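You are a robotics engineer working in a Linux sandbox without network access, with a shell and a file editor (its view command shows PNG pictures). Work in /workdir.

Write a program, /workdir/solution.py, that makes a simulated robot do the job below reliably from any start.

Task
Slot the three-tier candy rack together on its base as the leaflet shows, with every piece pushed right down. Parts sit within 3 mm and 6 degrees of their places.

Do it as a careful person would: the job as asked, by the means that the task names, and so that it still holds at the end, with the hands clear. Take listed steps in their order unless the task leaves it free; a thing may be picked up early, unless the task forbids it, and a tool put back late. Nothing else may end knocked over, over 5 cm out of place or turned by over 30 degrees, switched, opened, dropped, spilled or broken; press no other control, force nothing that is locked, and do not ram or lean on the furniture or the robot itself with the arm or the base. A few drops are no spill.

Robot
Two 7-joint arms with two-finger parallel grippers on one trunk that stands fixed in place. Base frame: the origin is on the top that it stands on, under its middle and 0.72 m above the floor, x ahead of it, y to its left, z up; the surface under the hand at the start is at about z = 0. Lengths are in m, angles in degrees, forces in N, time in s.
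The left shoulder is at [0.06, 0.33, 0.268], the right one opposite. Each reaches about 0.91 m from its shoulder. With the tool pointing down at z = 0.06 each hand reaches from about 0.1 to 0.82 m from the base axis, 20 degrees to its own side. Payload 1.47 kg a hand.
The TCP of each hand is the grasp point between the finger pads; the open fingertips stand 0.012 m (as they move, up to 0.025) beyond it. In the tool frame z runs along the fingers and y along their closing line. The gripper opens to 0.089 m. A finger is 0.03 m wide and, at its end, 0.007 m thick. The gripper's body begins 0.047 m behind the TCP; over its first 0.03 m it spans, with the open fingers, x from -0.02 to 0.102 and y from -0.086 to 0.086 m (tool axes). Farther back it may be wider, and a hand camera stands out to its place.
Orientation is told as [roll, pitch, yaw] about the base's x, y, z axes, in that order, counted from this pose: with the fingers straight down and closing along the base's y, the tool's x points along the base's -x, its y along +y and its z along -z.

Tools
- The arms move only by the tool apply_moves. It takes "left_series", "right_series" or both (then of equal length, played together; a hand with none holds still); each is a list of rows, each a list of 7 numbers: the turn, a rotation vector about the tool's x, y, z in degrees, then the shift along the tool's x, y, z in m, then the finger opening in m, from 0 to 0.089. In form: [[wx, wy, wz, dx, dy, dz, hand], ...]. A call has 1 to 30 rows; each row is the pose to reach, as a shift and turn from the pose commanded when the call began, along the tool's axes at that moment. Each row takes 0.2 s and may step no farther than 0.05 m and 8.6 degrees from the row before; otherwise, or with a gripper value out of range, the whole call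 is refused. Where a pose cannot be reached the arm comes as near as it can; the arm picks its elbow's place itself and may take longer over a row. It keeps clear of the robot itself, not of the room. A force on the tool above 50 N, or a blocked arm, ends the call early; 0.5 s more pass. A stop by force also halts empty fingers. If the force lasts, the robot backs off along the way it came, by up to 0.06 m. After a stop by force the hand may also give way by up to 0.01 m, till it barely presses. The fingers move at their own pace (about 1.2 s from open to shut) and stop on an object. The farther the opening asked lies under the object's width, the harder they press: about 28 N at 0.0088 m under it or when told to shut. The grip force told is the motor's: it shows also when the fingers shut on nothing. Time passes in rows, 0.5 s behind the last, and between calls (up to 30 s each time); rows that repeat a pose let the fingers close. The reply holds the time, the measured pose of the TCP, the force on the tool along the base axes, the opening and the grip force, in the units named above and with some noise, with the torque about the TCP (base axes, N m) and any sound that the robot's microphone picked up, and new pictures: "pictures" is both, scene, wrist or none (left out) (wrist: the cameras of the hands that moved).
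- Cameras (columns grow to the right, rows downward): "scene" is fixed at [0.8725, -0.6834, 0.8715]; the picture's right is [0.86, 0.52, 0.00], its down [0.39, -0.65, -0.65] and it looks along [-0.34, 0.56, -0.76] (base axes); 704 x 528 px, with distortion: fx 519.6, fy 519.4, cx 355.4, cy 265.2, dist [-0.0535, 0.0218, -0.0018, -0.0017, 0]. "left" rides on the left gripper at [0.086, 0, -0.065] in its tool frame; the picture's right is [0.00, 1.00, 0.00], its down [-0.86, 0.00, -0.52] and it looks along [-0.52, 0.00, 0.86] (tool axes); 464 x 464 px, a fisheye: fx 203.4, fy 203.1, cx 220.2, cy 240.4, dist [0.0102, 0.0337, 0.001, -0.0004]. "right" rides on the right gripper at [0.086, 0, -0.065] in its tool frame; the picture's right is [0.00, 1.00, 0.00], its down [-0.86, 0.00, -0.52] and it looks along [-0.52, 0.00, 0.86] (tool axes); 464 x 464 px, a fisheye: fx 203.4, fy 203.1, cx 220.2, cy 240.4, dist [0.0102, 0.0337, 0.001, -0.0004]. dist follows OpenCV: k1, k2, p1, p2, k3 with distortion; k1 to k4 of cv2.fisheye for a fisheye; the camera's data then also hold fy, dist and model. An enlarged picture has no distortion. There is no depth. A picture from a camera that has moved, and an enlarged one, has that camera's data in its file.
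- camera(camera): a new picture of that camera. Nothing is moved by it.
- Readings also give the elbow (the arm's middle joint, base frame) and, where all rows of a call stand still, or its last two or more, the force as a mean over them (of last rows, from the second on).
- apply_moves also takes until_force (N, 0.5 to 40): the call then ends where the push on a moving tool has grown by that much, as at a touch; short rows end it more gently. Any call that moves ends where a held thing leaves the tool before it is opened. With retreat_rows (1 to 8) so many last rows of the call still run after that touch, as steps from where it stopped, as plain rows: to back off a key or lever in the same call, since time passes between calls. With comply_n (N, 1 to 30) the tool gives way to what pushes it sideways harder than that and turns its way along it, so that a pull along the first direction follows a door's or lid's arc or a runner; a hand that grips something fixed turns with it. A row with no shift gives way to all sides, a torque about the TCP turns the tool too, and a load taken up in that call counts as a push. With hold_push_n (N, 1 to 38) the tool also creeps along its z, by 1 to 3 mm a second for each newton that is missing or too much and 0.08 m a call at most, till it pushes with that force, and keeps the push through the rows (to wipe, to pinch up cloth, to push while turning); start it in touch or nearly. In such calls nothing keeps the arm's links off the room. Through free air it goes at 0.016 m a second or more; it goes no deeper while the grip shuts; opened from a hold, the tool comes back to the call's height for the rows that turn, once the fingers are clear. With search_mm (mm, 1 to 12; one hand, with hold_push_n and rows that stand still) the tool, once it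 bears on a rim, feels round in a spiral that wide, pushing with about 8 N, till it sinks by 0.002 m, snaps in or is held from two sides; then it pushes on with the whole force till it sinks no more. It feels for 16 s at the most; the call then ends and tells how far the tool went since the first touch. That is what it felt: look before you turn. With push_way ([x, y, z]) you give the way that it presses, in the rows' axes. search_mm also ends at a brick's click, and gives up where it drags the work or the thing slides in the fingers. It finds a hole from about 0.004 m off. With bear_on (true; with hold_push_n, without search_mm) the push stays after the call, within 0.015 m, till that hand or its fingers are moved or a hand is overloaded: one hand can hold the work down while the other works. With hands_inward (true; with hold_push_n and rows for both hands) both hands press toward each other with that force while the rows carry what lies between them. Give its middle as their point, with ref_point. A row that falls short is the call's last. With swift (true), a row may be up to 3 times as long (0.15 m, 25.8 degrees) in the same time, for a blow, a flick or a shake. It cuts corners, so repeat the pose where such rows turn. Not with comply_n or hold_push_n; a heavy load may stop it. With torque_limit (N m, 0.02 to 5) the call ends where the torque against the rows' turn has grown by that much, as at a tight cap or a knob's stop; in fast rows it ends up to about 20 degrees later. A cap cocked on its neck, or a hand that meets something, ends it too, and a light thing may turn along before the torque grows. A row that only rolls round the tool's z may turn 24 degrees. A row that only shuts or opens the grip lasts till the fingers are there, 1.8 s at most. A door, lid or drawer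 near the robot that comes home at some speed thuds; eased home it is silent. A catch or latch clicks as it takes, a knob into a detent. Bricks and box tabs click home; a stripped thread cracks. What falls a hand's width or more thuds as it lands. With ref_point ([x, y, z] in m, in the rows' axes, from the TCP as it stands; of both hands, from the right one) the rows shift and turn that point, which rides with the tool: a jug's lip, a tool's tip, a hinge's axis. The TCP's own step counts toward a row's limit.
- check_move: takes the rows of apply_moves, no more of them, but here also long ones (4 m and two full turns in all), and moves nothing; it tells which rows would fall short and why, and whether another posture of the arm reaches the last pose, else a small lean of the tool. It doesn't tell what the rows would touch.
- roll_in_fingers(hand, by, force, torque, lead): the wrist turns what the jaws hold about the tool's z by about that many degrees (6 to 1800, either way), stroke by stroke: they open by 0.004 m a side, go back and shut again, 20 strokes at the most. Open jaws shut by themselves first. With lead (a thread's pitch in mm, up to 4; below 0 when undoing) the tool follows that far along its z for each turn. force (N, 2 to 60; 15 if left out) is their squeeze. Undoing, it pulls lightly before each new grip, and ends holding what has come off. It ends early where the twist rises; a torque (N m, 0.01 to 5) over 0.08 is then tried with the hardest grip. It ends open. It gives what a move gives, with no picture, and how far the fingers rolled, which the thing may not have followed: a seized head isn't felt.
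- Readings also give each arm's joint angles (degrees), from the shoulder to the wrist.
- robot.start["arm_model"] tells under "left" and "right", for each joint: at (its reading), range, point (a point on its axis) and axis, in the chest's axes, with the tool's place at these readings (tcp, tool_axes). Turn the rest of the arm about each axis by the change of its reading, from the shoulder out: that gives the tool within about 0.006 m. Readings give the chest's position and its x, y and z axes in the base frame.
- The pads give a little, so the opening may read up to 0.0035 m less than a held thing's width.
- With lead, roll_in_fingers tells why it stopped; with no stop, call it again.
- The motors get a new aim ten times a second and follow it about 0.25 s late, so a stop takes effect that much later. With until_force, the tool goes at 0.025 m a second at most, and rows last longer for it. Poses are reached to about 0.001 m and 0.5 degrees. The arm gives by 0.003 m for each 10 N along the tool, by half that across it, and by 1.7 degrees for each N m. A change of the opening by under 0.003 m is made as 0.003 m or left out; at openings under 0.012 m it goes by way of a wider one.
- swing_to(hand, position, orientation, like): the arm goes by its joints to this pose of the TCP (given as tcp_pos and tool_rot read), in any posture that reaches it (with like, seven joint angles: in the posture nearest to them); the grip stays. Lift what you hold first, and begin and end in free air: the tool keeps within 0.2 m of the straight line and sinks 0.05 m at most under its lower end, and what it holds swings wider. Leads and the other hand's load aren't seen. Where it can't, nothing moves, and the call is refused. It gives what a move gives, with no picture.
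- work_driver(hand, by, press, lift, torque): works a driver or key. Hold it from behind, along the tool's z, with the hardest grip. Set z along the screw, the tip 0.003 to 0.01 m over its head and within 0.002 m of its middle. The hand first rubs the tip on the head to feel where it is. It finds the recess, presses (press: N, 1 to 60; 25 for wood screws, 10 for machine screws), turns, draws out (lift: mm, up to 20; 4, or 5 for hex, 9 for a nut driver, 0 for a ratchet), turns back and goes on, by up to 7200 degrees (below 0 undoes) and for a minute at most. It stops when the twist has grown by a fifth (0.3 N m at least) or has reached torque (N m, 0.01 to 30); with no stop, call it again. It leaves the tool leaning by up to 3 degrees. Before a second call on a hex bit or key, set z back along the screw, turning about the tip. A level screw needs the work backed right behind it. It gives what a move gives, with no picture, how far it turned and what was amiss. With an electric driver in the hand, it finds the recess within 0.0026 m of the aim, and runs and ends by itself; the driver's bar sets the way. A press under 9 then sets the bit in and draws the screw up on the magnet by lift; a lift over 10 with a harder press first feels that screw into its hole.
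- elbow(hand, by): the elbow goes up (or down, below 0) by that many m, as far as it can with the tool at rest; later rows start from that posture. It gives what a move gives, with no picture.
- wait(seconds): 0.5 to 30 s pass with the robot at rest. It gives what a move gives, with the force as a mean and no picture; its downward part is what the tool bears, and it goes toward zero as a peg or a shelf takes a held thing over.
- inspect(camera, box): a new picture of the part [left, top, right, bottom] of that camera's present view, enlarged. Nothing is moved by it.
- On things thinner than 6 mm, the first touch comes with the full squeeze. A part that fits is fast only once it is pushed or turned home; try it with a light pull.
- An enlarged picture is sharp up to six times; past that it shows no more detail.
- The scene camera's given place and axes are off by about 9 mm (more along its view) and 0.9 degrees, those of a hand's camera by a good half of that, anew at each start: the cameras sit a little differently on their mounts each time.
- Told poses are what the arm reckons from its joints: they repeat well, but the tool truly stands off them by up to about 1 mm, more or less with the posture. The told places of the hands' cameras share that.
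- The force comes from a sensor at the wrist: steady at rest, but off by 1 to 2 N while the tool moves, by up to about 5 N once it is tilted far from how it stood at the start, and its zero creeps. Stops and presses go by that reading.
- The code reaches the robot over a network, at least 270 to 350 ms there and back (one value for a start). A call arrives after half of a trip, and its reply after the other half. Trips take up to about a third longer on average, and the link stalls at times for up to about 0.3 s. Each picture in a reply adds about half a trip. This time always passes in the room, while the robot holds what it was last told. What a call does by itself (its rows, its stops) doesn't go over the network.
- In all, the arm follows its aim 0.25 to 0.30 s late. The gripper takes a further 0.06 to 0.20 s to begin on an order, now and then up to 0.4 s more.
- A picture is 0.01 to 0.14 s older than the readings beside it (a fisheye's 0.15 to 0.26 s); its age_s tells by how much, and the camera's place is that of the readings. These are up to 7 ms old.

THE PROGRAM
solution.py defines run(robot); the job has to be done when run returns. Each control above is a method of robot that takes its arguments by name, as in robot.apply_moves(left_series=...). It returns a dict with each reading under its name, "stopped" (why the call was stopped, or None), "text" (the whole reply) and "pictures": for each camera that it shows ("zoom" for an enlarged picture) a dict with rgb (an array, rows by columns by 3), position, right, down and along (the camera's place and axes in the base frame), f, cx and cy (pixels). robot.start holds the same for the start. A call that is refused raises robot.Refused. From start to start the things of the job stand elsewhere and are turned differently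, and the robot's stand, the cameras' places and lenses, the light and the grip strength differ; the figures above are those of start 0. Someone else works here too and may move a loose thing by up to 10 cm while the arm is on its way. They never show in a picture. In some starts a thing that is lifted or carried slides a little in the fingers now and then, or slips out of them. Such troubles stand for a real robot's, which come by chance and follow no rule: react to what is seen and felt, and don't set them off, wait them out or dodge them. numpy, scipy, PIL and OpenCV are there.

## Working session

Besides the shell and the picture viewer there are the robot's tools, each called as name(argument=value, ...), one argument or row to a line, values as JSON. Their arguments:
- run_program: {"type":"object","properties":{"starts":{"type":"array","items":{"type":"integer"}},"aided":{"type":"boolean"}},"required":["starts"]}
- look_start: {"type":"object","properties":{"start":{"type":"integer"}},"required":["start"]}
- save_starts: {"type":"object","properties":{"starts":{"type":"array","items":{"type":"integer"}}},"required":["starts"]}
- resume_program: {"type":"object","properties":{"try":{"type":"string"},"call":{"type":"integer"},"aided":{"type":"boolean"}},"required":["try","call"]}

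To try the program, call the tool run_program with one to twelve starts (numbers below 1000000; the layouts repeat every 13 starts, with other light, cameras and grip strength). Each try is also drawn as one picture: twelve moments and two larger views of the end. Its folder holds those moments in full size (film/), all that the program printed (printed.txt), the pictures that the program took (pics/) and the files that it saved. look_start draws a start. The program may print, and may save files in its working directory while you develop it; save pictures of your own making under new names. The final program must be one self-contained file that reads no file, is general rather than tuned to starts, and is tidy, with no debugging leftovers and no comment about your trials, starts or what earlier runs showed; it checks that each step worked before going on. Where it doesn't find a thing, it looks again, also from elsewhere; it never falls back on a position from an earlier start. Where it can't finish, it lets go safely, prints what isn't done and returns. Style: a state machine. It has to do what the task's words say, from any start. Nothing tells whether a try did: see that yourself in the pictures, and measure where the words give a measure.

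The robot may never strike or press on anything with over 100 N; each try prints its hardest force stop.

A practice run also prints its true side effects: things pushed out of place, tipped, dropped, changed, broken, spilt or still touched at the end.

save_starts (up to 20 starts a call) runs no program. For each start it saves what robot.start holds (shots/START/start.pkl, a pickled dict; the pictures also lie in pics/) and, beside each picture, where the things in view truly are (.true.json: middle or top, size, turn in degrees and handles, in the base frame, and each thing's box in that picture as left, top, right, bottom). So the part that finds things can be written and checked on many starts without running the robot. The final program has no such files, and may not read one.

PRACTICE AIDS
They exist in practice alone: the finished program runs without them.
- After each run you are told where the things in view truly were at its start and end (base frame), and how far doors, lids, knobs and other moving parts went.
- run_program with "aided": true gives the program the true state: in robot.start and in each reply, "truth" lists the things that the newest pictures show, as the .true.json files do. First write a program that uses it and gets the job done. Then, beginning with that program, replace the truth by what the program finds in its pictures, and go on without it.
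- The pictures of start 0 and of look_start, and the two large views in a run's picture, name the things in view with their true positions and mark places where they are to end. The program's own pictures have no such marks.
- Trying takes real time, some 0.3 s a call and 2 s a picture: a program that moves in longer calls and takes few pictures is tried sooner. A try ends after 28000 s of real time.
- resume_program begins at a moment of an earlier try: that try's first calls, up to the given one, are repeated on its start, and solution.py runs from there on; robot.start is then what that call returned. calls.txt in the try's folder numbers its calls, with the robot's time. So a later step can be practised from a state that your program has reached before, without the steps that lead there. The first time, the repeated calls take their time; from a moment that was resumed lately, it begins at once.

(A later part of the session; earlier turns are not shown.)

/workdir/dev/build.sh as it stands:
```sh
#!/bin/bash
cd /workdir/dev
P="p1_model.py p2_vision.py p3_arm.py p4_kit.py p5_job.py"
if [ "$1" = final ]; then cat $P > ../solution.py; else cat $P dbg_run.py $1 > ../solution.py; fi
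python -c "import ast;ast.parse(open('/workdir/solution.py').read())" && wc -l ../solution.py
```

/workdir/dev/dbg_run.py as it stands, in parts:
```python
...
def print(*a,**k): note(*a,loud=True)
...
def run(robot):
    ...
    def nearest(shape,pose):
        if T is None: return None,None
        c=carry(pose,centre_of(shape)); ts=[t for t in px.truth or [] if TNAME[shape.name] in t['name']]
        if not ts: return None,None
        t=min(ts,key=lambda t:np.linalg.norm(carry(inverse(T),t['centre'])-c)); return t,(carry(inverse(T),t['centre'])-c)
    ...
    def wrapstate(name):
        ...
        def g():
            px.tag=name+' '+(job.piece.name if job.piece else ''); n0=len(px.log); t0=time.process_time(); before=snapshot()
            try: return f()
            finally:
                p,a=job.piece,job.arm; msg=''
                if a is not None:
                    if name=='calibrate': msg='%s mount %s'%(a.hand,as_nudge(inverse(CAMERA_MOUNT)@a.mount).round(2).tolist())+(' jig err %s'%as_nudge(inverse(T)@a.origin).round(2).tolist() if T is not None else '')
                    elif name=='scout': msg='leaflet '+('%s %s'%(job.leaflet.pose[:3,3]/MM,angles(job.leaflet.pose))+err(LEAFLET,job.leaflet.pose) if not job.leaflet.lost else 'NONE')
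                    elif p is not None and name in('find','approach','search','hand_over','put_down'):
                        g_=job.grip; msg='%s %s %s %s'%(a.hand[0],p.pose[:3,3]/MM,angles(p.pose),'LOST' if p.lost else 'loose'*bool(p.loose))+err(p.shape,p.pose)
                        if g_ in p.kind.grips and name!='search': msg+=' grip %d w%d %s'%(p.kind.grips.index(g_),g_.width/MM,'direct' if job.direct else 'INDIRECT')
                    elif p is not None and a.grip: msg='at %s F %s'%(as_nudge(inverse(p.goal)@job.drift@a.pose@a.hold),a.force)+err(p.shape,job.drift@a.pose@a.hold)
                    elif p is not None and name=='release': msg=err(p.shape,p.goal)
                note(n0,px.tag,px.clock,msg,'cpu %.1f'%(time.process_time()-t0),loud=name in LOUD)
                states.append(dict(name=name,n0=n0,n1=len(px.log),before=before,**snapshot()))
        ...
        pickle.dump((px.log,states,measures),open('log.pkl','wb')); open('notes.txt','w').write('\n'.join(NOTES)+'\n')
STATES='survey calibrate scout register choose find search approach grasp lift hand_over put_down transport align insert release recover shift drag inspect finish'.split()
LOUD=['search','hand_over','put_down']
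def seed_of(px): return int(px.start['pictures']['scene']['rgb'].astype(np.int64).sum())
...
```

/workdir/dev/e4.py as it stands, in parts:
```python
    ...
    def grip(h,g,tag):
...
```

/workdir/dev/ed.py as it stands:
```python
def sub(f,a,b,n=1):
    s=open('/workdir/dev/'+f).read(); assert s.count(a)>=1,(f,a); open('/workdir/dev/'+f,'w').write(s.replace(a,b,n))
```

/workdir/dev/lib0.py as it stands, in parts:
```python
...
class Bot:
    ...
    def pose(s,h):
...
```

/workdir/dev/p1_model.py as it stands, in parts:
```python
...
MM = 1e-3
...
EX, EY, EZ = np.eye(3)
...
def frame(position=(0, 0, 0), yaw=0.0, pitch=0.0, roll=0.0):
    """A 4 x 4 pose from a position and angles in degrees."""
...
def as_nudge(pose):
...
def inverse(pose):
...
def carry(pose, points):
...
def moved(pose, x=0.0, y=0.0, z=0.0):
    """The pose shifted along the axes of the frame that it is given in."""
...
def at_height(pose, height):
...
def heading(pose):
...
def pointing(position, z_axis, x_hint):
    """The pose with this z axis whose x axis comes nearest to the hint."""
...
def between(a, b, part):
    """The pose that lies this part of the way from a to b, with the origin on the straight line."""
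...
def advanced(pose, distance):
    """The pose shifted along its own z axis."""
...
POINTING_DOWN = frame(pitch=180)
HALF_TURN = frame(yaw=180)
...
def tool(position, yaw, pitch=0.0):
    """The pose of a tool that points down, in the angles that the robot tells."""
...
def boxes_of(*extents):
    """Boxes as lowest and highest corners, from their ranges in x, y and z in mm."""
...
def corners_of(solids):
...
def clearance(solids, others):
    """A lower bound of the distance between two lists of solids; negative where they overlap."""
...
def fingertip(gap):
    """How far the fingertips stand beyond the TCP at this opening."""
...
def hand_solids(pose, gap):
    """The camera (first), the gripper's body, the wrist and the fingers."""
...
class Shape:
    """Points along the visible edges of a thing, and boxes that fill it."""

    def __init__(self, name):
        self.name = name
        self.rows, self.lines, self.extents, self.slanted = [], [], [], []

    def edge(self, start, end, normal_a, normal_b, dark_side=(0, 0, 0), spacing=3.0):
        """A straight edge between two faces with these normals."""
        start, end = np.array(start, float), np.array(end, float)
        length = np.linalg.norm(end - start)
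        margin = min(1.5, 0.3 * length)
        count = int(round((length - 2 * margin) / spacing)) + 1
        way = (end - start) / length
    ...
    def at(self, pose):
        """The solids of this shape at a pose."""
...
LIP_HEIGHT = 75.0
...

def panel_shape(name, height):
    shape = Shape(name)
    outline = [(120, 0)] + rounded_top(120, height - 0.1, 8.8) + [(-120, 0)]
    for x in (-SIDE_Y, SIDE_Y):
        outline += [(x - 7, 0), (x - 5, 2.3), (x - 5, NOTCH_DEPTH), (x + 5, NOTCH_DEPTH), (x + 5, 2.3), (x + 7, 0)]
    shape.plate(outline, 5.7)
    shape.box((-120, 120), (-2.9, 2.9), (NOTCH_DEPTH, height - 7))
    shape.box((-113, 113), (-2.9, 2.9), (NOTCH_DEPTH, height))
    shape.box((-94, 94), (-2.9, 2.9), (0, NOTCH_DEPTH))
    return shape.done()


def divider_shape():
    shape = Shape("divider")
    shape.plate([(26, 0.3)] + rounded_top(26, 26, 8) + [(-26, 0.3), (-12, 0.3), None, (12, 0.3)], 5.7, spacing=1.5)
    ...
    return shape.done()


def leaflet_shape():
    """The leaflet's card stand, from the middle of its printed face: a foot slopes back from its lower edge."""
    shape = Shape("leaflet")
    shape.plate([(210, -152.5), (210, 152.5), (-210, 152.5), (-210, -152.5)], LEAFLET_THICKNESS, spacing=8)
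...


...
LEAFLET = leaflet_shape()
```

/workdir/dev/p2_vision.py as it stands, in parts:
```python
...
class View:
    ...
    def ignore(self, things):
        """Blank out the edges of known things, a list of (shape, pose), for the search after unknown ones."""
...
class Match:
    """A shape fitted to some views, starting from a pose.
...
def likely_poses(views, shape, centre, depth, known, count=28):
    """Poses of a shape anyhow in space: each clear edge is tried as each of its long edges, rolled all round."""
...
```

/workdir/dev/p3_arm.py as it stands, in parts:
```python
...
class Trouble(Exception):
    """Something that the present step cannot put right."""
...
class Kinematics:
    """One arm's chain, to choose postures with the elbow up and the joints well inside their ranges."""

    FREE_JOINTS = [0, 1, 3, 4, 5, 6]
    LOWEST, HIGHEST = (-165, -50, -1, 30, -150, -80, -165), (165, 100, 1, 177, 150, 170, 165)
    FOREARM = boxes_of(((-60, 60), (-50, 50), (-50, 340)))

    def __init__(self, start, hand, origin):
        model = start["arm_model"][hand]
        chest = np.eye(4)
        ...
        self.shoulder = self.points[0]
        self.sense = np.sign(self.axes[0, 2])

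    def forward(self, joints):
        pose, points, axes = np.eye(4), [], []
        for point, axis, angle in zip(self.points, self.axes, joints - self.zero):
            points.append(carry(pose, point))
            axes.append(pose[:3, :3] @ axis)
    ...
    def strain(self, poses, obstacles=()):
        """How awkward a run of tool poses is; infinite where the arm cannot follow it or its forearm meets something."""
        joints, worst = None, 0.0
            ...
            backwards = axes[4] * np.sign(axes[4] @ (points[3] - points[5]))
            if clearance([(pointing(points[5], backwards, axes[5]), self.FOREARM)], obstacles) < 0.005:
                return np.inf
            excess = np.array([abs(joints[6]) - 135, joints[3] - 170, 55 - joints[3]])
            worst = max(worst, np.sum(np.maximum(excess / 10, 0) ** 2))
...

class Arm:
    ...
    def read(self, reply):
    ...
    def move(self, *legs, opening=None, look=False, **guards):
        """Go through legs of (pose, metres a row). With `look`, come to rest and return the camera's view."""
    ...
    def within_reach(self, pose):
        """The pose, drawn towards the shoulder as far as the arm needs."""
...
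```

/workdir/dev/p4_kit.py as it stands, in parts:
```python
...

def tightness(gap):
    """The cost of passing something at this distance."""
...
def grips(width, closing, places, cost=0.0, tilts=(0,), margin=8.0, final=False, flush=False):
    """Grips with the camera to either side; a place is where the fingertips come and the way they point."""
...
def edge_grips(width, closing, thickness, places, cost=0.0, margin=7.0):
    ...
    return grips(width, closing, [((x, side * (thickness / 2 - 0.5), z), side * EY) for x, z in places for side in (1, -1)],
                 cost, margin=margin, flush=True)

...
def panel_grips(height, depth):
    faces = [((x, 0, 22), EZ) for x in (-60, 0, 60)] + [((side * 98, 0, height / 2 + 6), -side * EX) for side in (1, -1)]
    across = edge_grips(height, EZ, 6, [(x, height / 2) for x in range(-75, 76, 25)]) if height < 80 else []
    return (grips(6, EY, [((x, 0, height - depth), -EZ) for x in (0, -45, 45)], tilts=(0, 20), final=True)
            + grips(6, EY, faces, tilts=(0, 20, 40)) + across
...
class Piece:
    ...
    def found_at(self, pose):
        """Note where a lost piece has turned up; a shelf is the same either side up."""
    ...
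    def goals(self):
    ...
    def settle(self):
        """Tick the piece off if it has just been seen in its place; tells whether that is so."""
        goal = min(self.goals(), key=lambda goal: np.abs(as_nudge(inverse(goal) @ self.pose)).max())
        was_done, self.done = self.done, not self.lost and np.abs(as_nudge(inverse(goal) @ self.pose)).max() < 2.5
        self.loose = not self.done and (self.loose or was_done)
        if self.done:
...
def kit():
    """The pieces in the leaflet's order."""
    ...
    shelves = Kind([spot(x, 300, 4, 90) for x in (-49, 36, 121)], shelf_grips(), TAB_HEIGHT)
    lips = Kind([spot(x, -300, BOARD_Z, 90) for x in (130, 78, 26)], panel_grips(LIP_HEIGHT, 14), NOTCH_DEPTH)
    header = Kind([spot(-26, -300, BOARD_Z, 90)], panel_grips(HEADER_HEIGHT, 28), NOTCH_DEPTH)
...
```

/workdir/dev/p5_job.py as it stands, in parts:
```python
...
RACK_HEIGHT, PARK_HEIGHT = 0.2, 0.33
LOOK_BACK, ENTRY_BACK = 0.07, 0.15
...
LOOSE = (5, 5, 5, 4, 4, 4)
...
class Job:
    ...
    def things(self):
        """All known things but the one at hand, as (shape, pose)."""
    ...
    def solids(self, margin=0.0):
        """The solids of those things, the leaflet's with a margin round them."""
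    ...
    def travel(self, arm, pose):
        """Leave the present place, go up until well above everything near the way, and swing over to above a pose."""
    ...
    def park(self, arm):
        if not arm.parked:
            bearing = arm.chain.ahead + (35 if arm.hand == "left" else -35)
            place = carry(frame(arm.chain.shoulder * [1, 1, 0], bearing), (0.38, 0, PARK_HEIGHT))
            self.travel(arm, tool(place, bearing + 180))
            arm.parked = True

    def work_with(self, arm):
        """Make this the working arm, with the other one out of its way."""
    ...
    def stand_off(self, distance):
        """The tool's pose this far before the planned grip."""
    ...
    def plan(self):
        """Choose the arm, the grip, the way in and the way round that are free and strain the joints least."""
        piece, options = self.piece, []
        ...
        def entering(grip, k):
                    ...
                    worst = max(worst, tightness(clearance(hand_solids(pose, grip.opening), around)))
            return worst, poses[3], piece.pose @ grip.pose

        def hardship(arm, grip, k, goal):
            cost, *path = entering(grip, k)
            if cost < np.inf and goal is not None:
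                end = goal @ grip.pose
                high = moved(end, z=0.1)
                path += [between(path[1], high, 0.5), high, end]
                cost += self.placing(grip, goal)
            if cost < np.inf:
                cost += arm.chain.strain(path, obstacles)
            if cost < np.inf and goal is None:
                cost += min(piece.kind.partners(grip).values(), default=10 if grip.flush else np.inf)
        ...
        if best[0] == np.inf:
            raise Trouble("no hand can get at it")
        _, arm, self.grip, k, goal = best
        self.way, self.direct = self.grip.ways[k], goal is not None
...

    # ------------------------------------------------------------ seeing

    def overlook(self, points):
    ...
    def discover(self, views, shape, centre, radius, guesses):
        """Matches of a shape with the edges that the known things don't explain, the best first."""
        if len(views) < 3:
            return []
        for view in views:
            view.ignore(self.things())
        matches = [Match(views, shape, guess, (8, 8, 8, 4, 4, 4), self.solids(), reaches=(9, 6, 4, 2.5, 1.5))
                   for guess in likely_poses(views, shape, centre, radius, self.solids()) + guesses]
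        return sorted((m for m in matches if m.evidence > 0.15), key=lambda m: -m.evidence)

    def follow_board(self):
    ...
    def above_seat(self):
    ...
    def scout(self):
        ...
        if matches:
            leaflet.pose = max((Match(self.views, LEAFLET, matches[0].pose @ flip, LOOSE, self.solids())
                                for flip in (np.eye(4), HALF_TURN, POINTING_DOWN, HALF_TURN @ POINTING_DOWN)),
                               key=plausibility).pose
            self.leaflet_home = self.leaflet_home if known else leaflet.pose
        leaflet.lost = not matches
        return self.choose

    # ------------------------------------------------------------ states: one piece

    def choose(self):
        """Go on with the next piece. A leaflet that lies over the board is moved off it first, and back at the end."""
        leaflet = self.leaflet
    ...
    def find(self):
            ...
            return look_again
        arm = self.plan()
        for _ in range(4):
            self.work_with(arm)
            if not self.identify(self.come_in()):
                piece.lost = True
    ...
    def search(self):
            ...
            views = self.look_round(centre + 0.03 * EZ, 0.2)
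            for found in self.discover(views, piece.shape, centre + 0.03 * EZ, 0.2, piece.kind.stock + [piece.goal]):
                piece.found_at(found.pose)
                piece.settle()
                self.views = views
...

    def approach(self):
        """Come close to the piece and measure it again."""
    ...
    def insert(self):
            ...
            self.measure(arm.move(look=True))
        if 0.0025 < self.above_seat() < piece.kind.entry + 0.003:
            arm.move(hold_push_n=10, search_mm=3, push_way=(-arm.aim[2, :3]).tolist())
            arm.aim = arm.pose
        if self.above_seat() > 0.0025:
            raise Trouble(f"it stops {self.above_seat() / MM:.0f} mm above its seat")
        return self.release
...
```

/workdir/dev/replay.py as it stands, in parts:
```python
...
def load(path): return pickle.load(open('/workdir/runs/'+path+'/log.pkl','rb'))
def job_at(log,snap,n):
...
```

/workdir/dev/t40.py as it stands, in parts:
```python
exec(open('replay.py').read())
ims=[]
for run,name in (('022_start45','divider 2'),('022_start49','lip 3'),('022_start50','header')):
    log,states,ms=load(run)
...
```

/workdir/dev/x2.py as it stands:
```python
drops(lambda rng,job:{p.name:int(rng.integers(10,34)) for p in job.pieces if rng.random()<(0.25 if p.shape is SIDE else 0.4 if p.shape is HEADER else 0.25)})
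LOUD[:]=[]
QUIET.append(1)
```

```bash
cd /workdir/dev; mkdir -p v22; cp p*.py v22/; cat > /tmp/e.py <<'E'
exec(open('/workdir/dev/ed.py').read())
# flips
sub('p1_model.py','''    """Points along the visible edges of a thing, and boxes that fill it."""

    def __init__(self, name):
        self.name = name
''','''    """Points along the visible edges of a thing, and boxes that fill it; `flips` leave it looking much the same."""

    def __init__(self, name, *flips):
        self.name, self.flips = name, [np.eye(4), *flips]
''')
sub('p1_model.py','''def panel_shape(name, height):
    shape = Shape(name)''','''def panel_shape(name, height):
    shape = Shape(name, frame(height * MM * EZ, roll=180))''')
sub('p1_model.py','''Shape("divider")''','''Shape("divider", frame(26.3 * MM * EZ, roll=180))''')
sub('p1_model.py','''Shape("leaflet")''','''Shape("leaflet", HALF_TURN, POINTING_DOWN, HALF_TURN @ POINTING_DOWN)''')
sub('p5_job.py','''        """Matches of a shape with the edges that the known things don't explain, the best first."""
        if len(views) < 3:
            return []
        for view in views:
            view.ignore(self.things())
        matches = [Match(views, shape, guess, (8, 8, 8, 4, 4, 4), self.solids(), reaches=(9, 6, 4, 2.5, 1.5))
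                   for guess in likely_poses(views, shape, centre, radius, self.solids()) + guesses]
        return sorted((m for m in matches if m.evidence > 0.15), key=lambda m: -m.evidence)
''','''        """The best match of a shape with the edges that the known things don't explain, in each of its flips."""
        if len(views) < 3:
            return []
        for view in views:
            view.ignore(self.things())
        matches = [Match(views, shape, guess, (8, 8, 8, 4, 4, 4), self.solids(), reaches=(9, 6, 4, 2.5, 1.5))
                   for guess in likely_poses(views, shape, centre, radius, self.solids()) + guesses]
        matches = [Match(views, shape, best.pose @ flip, LOOSE, self.solids())
                   for best in sorted(matches, key=lambda found: found.evidence)[-1:] for flip in shape.flips]
        return matches * any(found.evidence > 0.15 for found in matches)
''')
sub('p5_job.py','''            leaflet.pose = max((Match(self.views, LEAFLET, matches[0].pose @ flip, LOOSE, self.solids())
                                for flip in (np.eye(4), HALF_TURN, POINTING_DOWN, HALF_TURN @ POINTING_DOWN)),
                               key=plausibility).pose
''','''            leaflet.pose = max(matches, key=plausibility).pose
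''')
sub('p5_job.py','''            for found in self.discover(views, piece.shape, centre + 0.03 * EZ, 0.2, piece.kind.stock + [piece.goal]):
                piece.found_at(found.pose)
''','''            matches = self.discover(views, piece.shape, centre + 0.03 * EZ, 0.2, piece.kind.stock + [piece.goal])
            if matches:
                piece.found_at(max(matches, key=lambda found: found.evidence).pose)
''')
# settle
sub('p4_kit.py','''        goal = min(self.goals(), key=lambda goal: np.abs(as_nudge(inverse(goal) @ self.pose)).max())
        was_done, self.done = self.done, not self.lost and np.abs(as_nudge(inverse(goal) @ self.pose)).max() < 2.5
''','''        def error(goal):
            middle = frame(self.shape.middle)
            return np.abs(as_nudge(inverse(goal @ middle) @ self.pose @ middle) / TOLERANCE).max()

        goal = min(self.goals(), key=error)
        was_done, self.done = self.done, not self.lost and error(goal) < 1
''')
sub('p4_kit.py','''def tightness(gap):''','''TOLERANCE = (2.5, 2.5, 2.5, 4.5, 4.5, 4.5)


def tightness(gap):''')
sub('p4_kit.py','panel_grips(LIP_HEIGHT, 14)','panel_grips(LIP_HEIGHT, 13)')
sub('p4_kit.py','''                 cost, margin=margin, flush=True)''','''                 cost, tilts=(0, 22), margin=margin, flush=True)''')
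sub('p5_job.py','''        if 0.0025 < self.above_seat() < piece.kind.entry + 0.003:''','''        if piece.kind.entry / 2 < self.above_seat() < piece.kind.entry + 0.003:''')
sub('p5_job.py','''        if self.above_seat() > 0.0025:
            raise''','''        if self.above_seat() > piece.kind.entry / 2:
            raise''')
# body
sub('p3_arm.py','''    """One arm's chain, to choose postures with the elbow up and the joints well inside their ranges."""
''','''    """One arm's chain, to choose postures with the elbow up and the joints well inside their ranges.

    `rest` is the frame at its shoulder along whose x it parks; `body` holds its own column and the other, parked arm.
    """
''')
sub('p3_arm.py','''    FOREARM = boxes_of(((-60, 60), (-50, 50), (-50, 340)))
''','''    FOREARM = boxes_of(((-60, 60), (-50, 50), (-50, 340)))
    COLUMN = boxes_of(((-50, 50), (-50, 50), (-270, 0)))
    PARKED = boxes_of(((-110, 70), (-70, 70), (-270, 350)), ((0, 450), (-70, 70), (230, 450)), ((280, 450), (-90, 90), (40, 450)))
''')
sub('p3_arm.py','''        self.sense = np.sign(self.axes[0, 2])
''','''        self.sense = np.sign(self.axes[0, 2])
        rests = {side: frame(carry(chest, start["arm_model"][side]["point"][0]), self.ahead + turn)
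                 for side, turn in (("left", 35), ("right", -35))}
        self.rest = rests.pop(hand)
        self.body = [(self.rest, self.COLUMN), (*rests.values(), self.PARKED)]
''')
sub('p3_arm.py','''infinite where the arm cannot follow it or its forearm meets something."""''','''infinite where the arm cannot follow it or meets something."""''')
sub('p3_arm.py','''            if clearance([(pointing(points[5], backwards, axes[5]), self.FOREARM)], obstacles) < 0.005:
                return np.inf
''','''            forearm = [(pointing(points[5], backwards, axes[5]), self.FOREARM)]
            if clearance(forearm, obstacles) < 0.005 or clearance(forearm + hand_solids(pose, 0.03), self.body) < 0.02:
                return np.inf
''')
sub('p5_job.py','''            bearing = arm.chain.ahead + (35 if arm.hand == "left" else -35)
            place = carry(frame(arm.chain.shoulder * [1, 1, 0], bearing), (0.38, 0, PARK_HEIGHT))
            self.travel(arm, tool(place, bearing + 180))
''','''            self.travel(arm, at_height(arm.chain.rest @ tool((0.38, 0, 0), 180), PARK_HEIGHT))
''')
sub('p5_job.py','''            return worst, poses[3], piece.pose @ grip.pose

        def hardship(arm, grip, k, goal):
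            cost, *path = entering(grip, k)
            if cost < np.inf and goal is not None:
                end = goal @ grip.pose
                high = moved(end, z=0.1)
                path += [between(path[1], high, 0.5), high, end]
''','''            return worst, poses[5], poses[3], piece.pose @ grip.pose

        def hardship(arm, grip, k, goal):
            cost, entry, *path = entering(grip, k)
            if cost < np.inf and goal is not None:
                end = goal @ grip.pose
                high = moved(end, z=0.1)
                path += [between(path[1], high, 0.5), high, end]
''')
sub('p5_job.py','''                cost += arm.chain.strain(path, obstacles)
''','''                cost += arm.chain.strain([arm.within_reach(entry)] + path, obstacles)
''')
# poke
sub('p5_job.py','''        """Choose the arm, the grip, the way in and the way round that are free and strain the joints least."""''',
'''        """Choose the grip, the way in and the way round that are free and strain the joints least; returns the arm, if any."""''')
sub('p5_job.py','''            raise Trouble("no hand can get at it")
        _, arm, self.grip''','''            return None
        _, arm, self.grip''')
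sub('p5_job.py','''        arm = self.plan()
        for _ in range(4):
            self.work_with(arm)
''','''        for looks in range(5):
            arm = self.plan()
            if arm is None:
                return self.poke
            change = as_nudge(inverse(arm.aim) @ arm.within_reach(self.stand_off(ENTRY_BACK)))
            if looks and arm is self.arm and np.abs(change).max() < 20:
                return self.approach
            self.work_with(arm)
''')
sub('p5_job.py','''                return self.choose
            arm = self.plan()
            change = as_nudge(inverse(arm.aim) @ arm.within_reach(self.stand_off(ENTRY_BACK)))
            if arm is self.arm and np.abs(change).max() < 20:
                return self.approach
''','''                return self.choose
''')
sub('p5_job.py','''    # ------------------------------------------------------------ seeing
''','''    def pushes(self):
        """Ways to push the piece lengthwise or crosswise with shut fingers, as (cost, arm, first pose, last pose)."""
        piece, obstacles = self.piece, self.solids(margin=0.008)
        corners, middle = corners_of(piece.solids()), piece.middle()
        height = max(corners[:, 2].min() + 0.0025, (corners[:, 2].min() + middle[2]) / 2)
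        touch = min(0.0, clearance(piece.solids(), obstacles)) - 0.0015
        for turn, length in itertools.product(range(0, 360, 90), (0.03, 0.06, 0.09)):
            axes = frame(middle, heading(piece.pose) + turn)
            way, behind = axes[:3, 0], carry(inverse(axes), corners)[:, 0].min() - 0.022
            track = [moved(piece.pose, *way * part + 0.002 * EZ) for part in np.linspace(0, length, 7)]
            if ((middle + length * way)[0] > max(middle[0], 0.13)
                    or any(clearance(piece.shape.at(pose), obstacles) < touch for pose in track)):
                continue
            options = []
            for arm, yaw, tilt in itertools.product(self.arms, range(0, 360, 90), (0, 22, -22)):
                first = advanced(axes @ tool((behind, 0, 0), yaw, tilt), -fingertip(0))
                first = moved(first, z=height - corners_of(hand_solids(first, 0))[:, 2].min())
                path = [moved(first, *way * part) for part in np.linspace(0, length + 0.01, 5)]
                path = [advanced(first, -back) for back in (0.1, 0.05)] + path + [advanced(path[-1], -0.05)]
                cost = max(tightness(clearance(hand_solids(pose, 0), obstacles)) for pose in path)
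                if cost < np.inf and clearance(hand_solids(first, 0), piece.solids()) > 0:
                    options.append((cost + arm.chain.strain(path, obstacles) + abs(tilt) / 20 - 30 * length, arm, first, path[-2]))
            yield from sorted((option for option in options if option[0] < np.inf), key=lambda option: option[0])[:1]

    # ------------------------------------------------------------ seeing
''')
sub('p5_job.py','''    def approach(self):''','''    def poke(self):
        """Push a fallen piece that no grip can get at, if possible to where one can, and look for it again."""
        piece, start = self.piece, self.piece.pose
        pushes = sorted(self.pushes(), key=lambda push: push[0]) if piece.loose and piece is not self.leaflet else []
        piece.lost = True
        self.setbacks[piece] += 1
        if not pushes:
            raise Trouble("no hand can get at it")
        for _, arm, first, last in pushes + pushes[:1]:
            piece.pose = last @ inverse(first) @ start
            if self.plan():
                break
        self.work_with(arm)
        entry = arm.within_reach(advanced(first, -ENTRY_BACK))
        self.travel(arm, entry)
        arm.move((entry, 0.04), (advanced(first, -0.05), 0.02), opening=0.0)
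        arm.move((first, 0.005), until_force=4)
        if arm.pose[2, 3] < first[2, 3] + 0.004:
            arm.move((at_height(last, arm.aim[2, 3]), 0.005), until_force=10)
        arm.exit = advanced(arm.aim, -LOOK_BACK)
        return self.search

    def approach(self):''')
E
python /tmp/e.py && sed -i 's/shift drag inspect/shift poke inspect/' dbg_run.py && cat > t42.py <<'E'
exec(open('replay.py').read())
def ang(p): return Rotation.from_matrix(p[:3,:3]).as_euler('xyz',degrees=True).round()
for run,name in (('022_start45','divider 2'),('022_start49','lip 3'),('022_start50','header'),('022_start46','header')):
    log,states,ms=load(run)
    st=[s for s in states if s['name']=='find' and kit()[min(s['piece'],13)].name==name and s['loose'][s['piece']] and not s['lost'][s['piece']]][0]
    job=job_at(log,st,st['n1']-1); p=job.piece; t0=time.time(); a=job.plan()
    print(run,p.pose[:3,3]/MM,ang(p.pose),a and (a.hand,p.kind.grips.index(job.grip),job.grip.width,job.direct,(p.pose@job.grip.pose)[:3,2]),'t %.1f'%(time.time()-t0))
    t0=time.time(); ps=sorted(job.pushes(),key=lambda x:x[0]); start=p.pose; print('   pushes t %.1f'%(time.time()-t0))
    for c,arm,f,l in ps:
        p.pose=l@inverse(f)@start; t0=time.time(); a=job.plan()
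        print('    %.1f'%c,arm.hand,f[:3,3]/MM,(l-f)[:3,3]/MM,f[:3,2],a and (a.hand,p.kind.grips.index(job.grip),job.direct),'t %.1f'%(time.time()-t0))
E
python t42.py
```

```text
022_start45 [-25.13 148.92 -10.4 ] [ 91.   0. 180.] ('left', 71, 0.052000000000000005, False, array([-0.  , -0.38, -0.92])) t 3.9
   pushes t 2.9
    -1.6 left [ 22.93 166.66  16.94] [-100.      0.33    0.  ] [-0.   -0.37 -0.93] ('left', 92, False) t 0.7
    -1.6 left [-73.08 166.98  16.94] [100.    -0.33   0.  ] [-0.   -0.37 -0.93] ('left', 69, False) t 0.4
    -0.7 left [ 22.93 166.66  16.94] [-70.     0.23   0.  ] [-0.   -0.37 -0.93] ('left', 71, False) t 2.2
    -0.7 left [-73.08 166.98  16.94] [70.   -0.23  0.  ] [-0.   -0.37 -0.93] ('left', 70, False) t 0.9
    0.2 left [ 22.93 166.66  16.94] [-40.     0.13   0.  ] [-0.   -0.37 -0.93] ('left', 71, False) t 3.3
    0.2 left [-73.08 166.98  16.94] [40.   -0.13  0.  ] [-0.   -0.37 -0.93] ('left', 70, False) t 0.9
022_start49 [  27.67 -301.67   15.53] [ 43.  -0. -90.] ('right', 174, 0.015, False, array([-0.43, -0.  , -0.9 ])) t 2.1
   pushes t 4.4
    -1.2 right [   2.37 -443.67   52.04] [-0.03 70.    0.  ] [-0. -0. -1.] None t 3.6
    -0.3 right [   2.37 -443.67   52.04] [-0.02 40.    0.  ] [-0. -0. -1.] ('right', 174, False) t 0.9
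022_start50 [ -53.62 -147.54   78.21] [ -2. -49.  90.] ('left', 52, 0.006, False, array([ 0.  , -0.66, -0.75])) t 3.9
   pushes t 1.8
    -1.6 right [ -19.71 -189.56   83.42] [-100.     -0.24    0.  ] [-0.37 -0.   -0.93] ('left', 16, True) t 1.0
    -1.6 right [ -90.3  -189.73   83.42] [100.     0.24   0.  ] [ 0.37  0.   -0.93] ('left', 52, False) t 6.8
    -0.7 right [ -19.71 -189.56   83.42] [-70.    -0.16   0.  ] [-0.37 -0.   -0.93] ('left', 16, True) t 1.2
    0.2 right [ -19.71 -189.56   83.42] [-40.    -0.09   0.  ] [-0.37 -0.   -0.93] ('left', 52, False) t 4.4
022_start46 [-69.47   2.6  150.3 ] [117.   0.  90.] ('left', 30, 0.006, False, array([ 0.84, -0.34, -0.43])) t 1.9
   pushes t 4.0
    0.8 right [-92.8    2.43 134.05] [40.    0.08  0.  ] [ 0.  0. -1.] ('right', 76, False) t 0.1
```

```bash
cd /workdir/dev; cat > /tmp/e.py <<'E'
exec(open('/workdir/dev/ed.py').read())
sub('p4_kit.py','''    faces = [((x, 0, 22), EZ) for x in (-60, 0, 60)] + [((side * 98, 0, height / 2 + 6), -side * EX) for side in (1, -1)]
''','''    faces = [((x, 0, 22), EZ) for x in (-60, 0, 60)]
    faces += [((side * 98, 0, z), -side * EX) for side in (1, -1) for z in (height - 25, 26)]
''')
sub('p5_job.py','''            if arm is None:
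                return self.poke
''','''            if arm is None or piece.spurned.total() >= 4 and any(self.pushes()):
                return self.poke
''')
sub('p5_job.py','''        piece, obstacles = self.piece, self.solids(margin=0.008)
        corners, middle''','''        piece, obstacles = self.piece, self.solids(margin=0.008)
        if piece is self.leaflet or not piece.loose:
            return
        corners, middle''')
sub('p5_job.py','''        """Ways to push the piece lengthwise''','''        """Ways to push a fallen piece lengthwise''')
sub('p5_job.py','''key=lambda push: push[0]) if piece.loose and piece is not self.leaflet else []
        piece.lost = True
''','''key=lambda push: push[0])
        piece.lost, piece.spurned = True, collections.Counter()
''')
E
python /tmp/e.py; python t42.py 2>&1 | grep -v "^    " ; cat > t43.py <<'E'
exec(open('replay.py').read())
for run in sys.argv[1:]:
    log,states,ms=load(run); out=[]; t0=time.time()
    for st in states:
        if st['name']!='find' or st['piece']>13 or st['loose'][st['piece']] or st['lost'][st['piece']]: continue
        job=job_at(log,st,st['n1']-1); old=job.grip; a=job.plan()
        same=a is not None and a.hand==st['hand'] and np.abs(as_nudge(inverse(old.pose)@job.grip.pose)).max()<1.5
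        out.append('.' if same else '[%s %s->%s %s]'%(job.piece.name,st['hand'],a and a.hand,as_nudge(inverse(old.pose)@job.grip.pose).round()))
    print(run,''.join(out),'t %.0f'%(time.time()-t0))
E
python t43.py $(ls ../runs | grep -E "^02[01]_")
```

```text
022_start45 [-25.13 148.92 -10.4 ] [ 91.   0. 180.] ('left', 71, 0.052000000000000005, False, array([-0.  , -0.38, -0.92])) t 5.3
   pushes t 4.4
022_start49 [  27.67 -301.67   15.53] [ 43.  -0. -90.] ('right', 61, 0.006, False, array([ 0.23,  0.94, -0.25])) t 2.4
   pushes t 4.1
022_start50 [ -53.62 -147.54   78.21] [ -2. -49.  90.] ('left', 62, 0.006, False, array([ 0.  , -0.66, -0.75])) t 4.2
   pushes t 1.8
022_start46 [-69.47   2.6  150.3 ] [117.   0.  90.] ('left', 30, 0.006, False, array([ 0.84, -0.34, -0.43])) t 2.8
   pushes t 4.9
020_start27 ...[shelf 2 left->left [41.  0.  6.  0. 10.  0.]].......... t 14
020_start28 ...[shelf 2 left->left [-41.   0.   6.   0. -10.   0.]].......... t 16
020_start29 .............. t 5
020_start30 .............. t 5
020_start31 ...[shelf 2 left->left [41.  0.  6.  0. 10.  0.]].......... t 19
020_start32 ...[shelf 2 left->left [-41.   0.   6.   0. -10.   0.]].......... t 12
020_start47 ...[shelf 2 left->left [41.  0.  6.  0. 10.  0.]].......... t 18
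020_start48 ...[shelf 2 left->left [41.  0.  6.  0. 10.  0.]].......... t 22
021_start33 ...[shelf 2 left->left [-41.   0.   6.   0. -10.   0.]].......... t 14
021_start36 .............. t 5
021_start37 ...[shelf 2 left->left [-41.   0.   6.   0. -10.   0.]].......... t 15
021_start38 .............. t 6
021_start60 ...[shelf 2 left->left [-41.   0.   6.   0. -10.   0.]].......... t 11
021_start61 ...[shelf 2 left->left [-3.  0. -2.  0. 10.  0.]].......... t 20
021_start73 ...[shelf 2 left->left [41.  0.  6.  0. 10.  0.]].......... t 12
```

```bash
cd /workdir/dev; cat > /tmp/e.py <<'E'
exec(open('/workdir/dev/ed.py').read())
sub('p5_job.py','''                cost += arm.chain.strain([arm.within_reach(entry)] + path, obstacles)
''','''                cost += arm.chain.strain(path, obstacles) + arm.chain.strain([arm.within_reach(entry)]) / 100
''')
E
python /tmp/e.py; python t43.py $(ls ../runs | grep -E "^020_"); python t42.py 2>&1 | grep -v "^   "
```

```text
020_start27 .............. t 10
020_start28 .............. t 9
020_start29 .............. t 4
020_start30 .............. t 5
020_start31 .............. t 11
020_start32 .............. t 8
020_start47 .............. t 8
020_start48 .............. t 7
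022_start45 [-25.13 148.92 -10.4 ] [ 91.   0. 180.] ('left', 71, 0.052000000000000005, False, array([-0.  , -0.38, -0.92])) t 4.3
022_start49 [  27.67 -301.67   15.53] [ 43.  -0. -90.] ('right', 61, 0.006, False, array([ 0.23,  0.94, -0.25])) t 2.0
022_start50 [ -53.62 -147.54   78.21] [ -2. -49.  90.] ('right', 53, 0.006, False, array([ 0.  , -0.66, -0.75])) t 4.1
022_start46 [-69.47   2.6  150.3 ] [117.   0.  90.] ('left', 30, 0.006, False, array([ 0.84, -0.34, -0.43])) t 2.0
```

```bash
cd /workdir/dev; python - <<'E'
exec(open('replay.py').read())
seeds=[int(load('022_start%d'%s)[0][0][3]['pictures']['scene']['rgb'].astype(np.int64).sum()) for s in (43,44,45,46,49,50)]
open('x5.py','w').write(open('x2.py').read()+'''
LOUD[:]=['poke']
def force(job,px):
    if seed_of(px) in %s: return
    f=job.find; seen=set()
    def g():
        p=job.piece
        if p.loose and not p.lost and p is not job.leaflet and p.name not in seen and abs(p.pose[2,2])<0.9:
            seen.add(p.name)
            if any(job.pushes()): return job.poke
        return f()
    job.find=g
SETUP.append(force)
'''%seeds)
E
sed -i "s/elif p is not None and name in('find','approach','search','hand_over','put_down'):/elif p is not None and name in('find','approach','search','hand_over','put_down','poke'):/" dbg_run.py; ./build.sh x5.py
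```

```text
2040 ../solution.py
```

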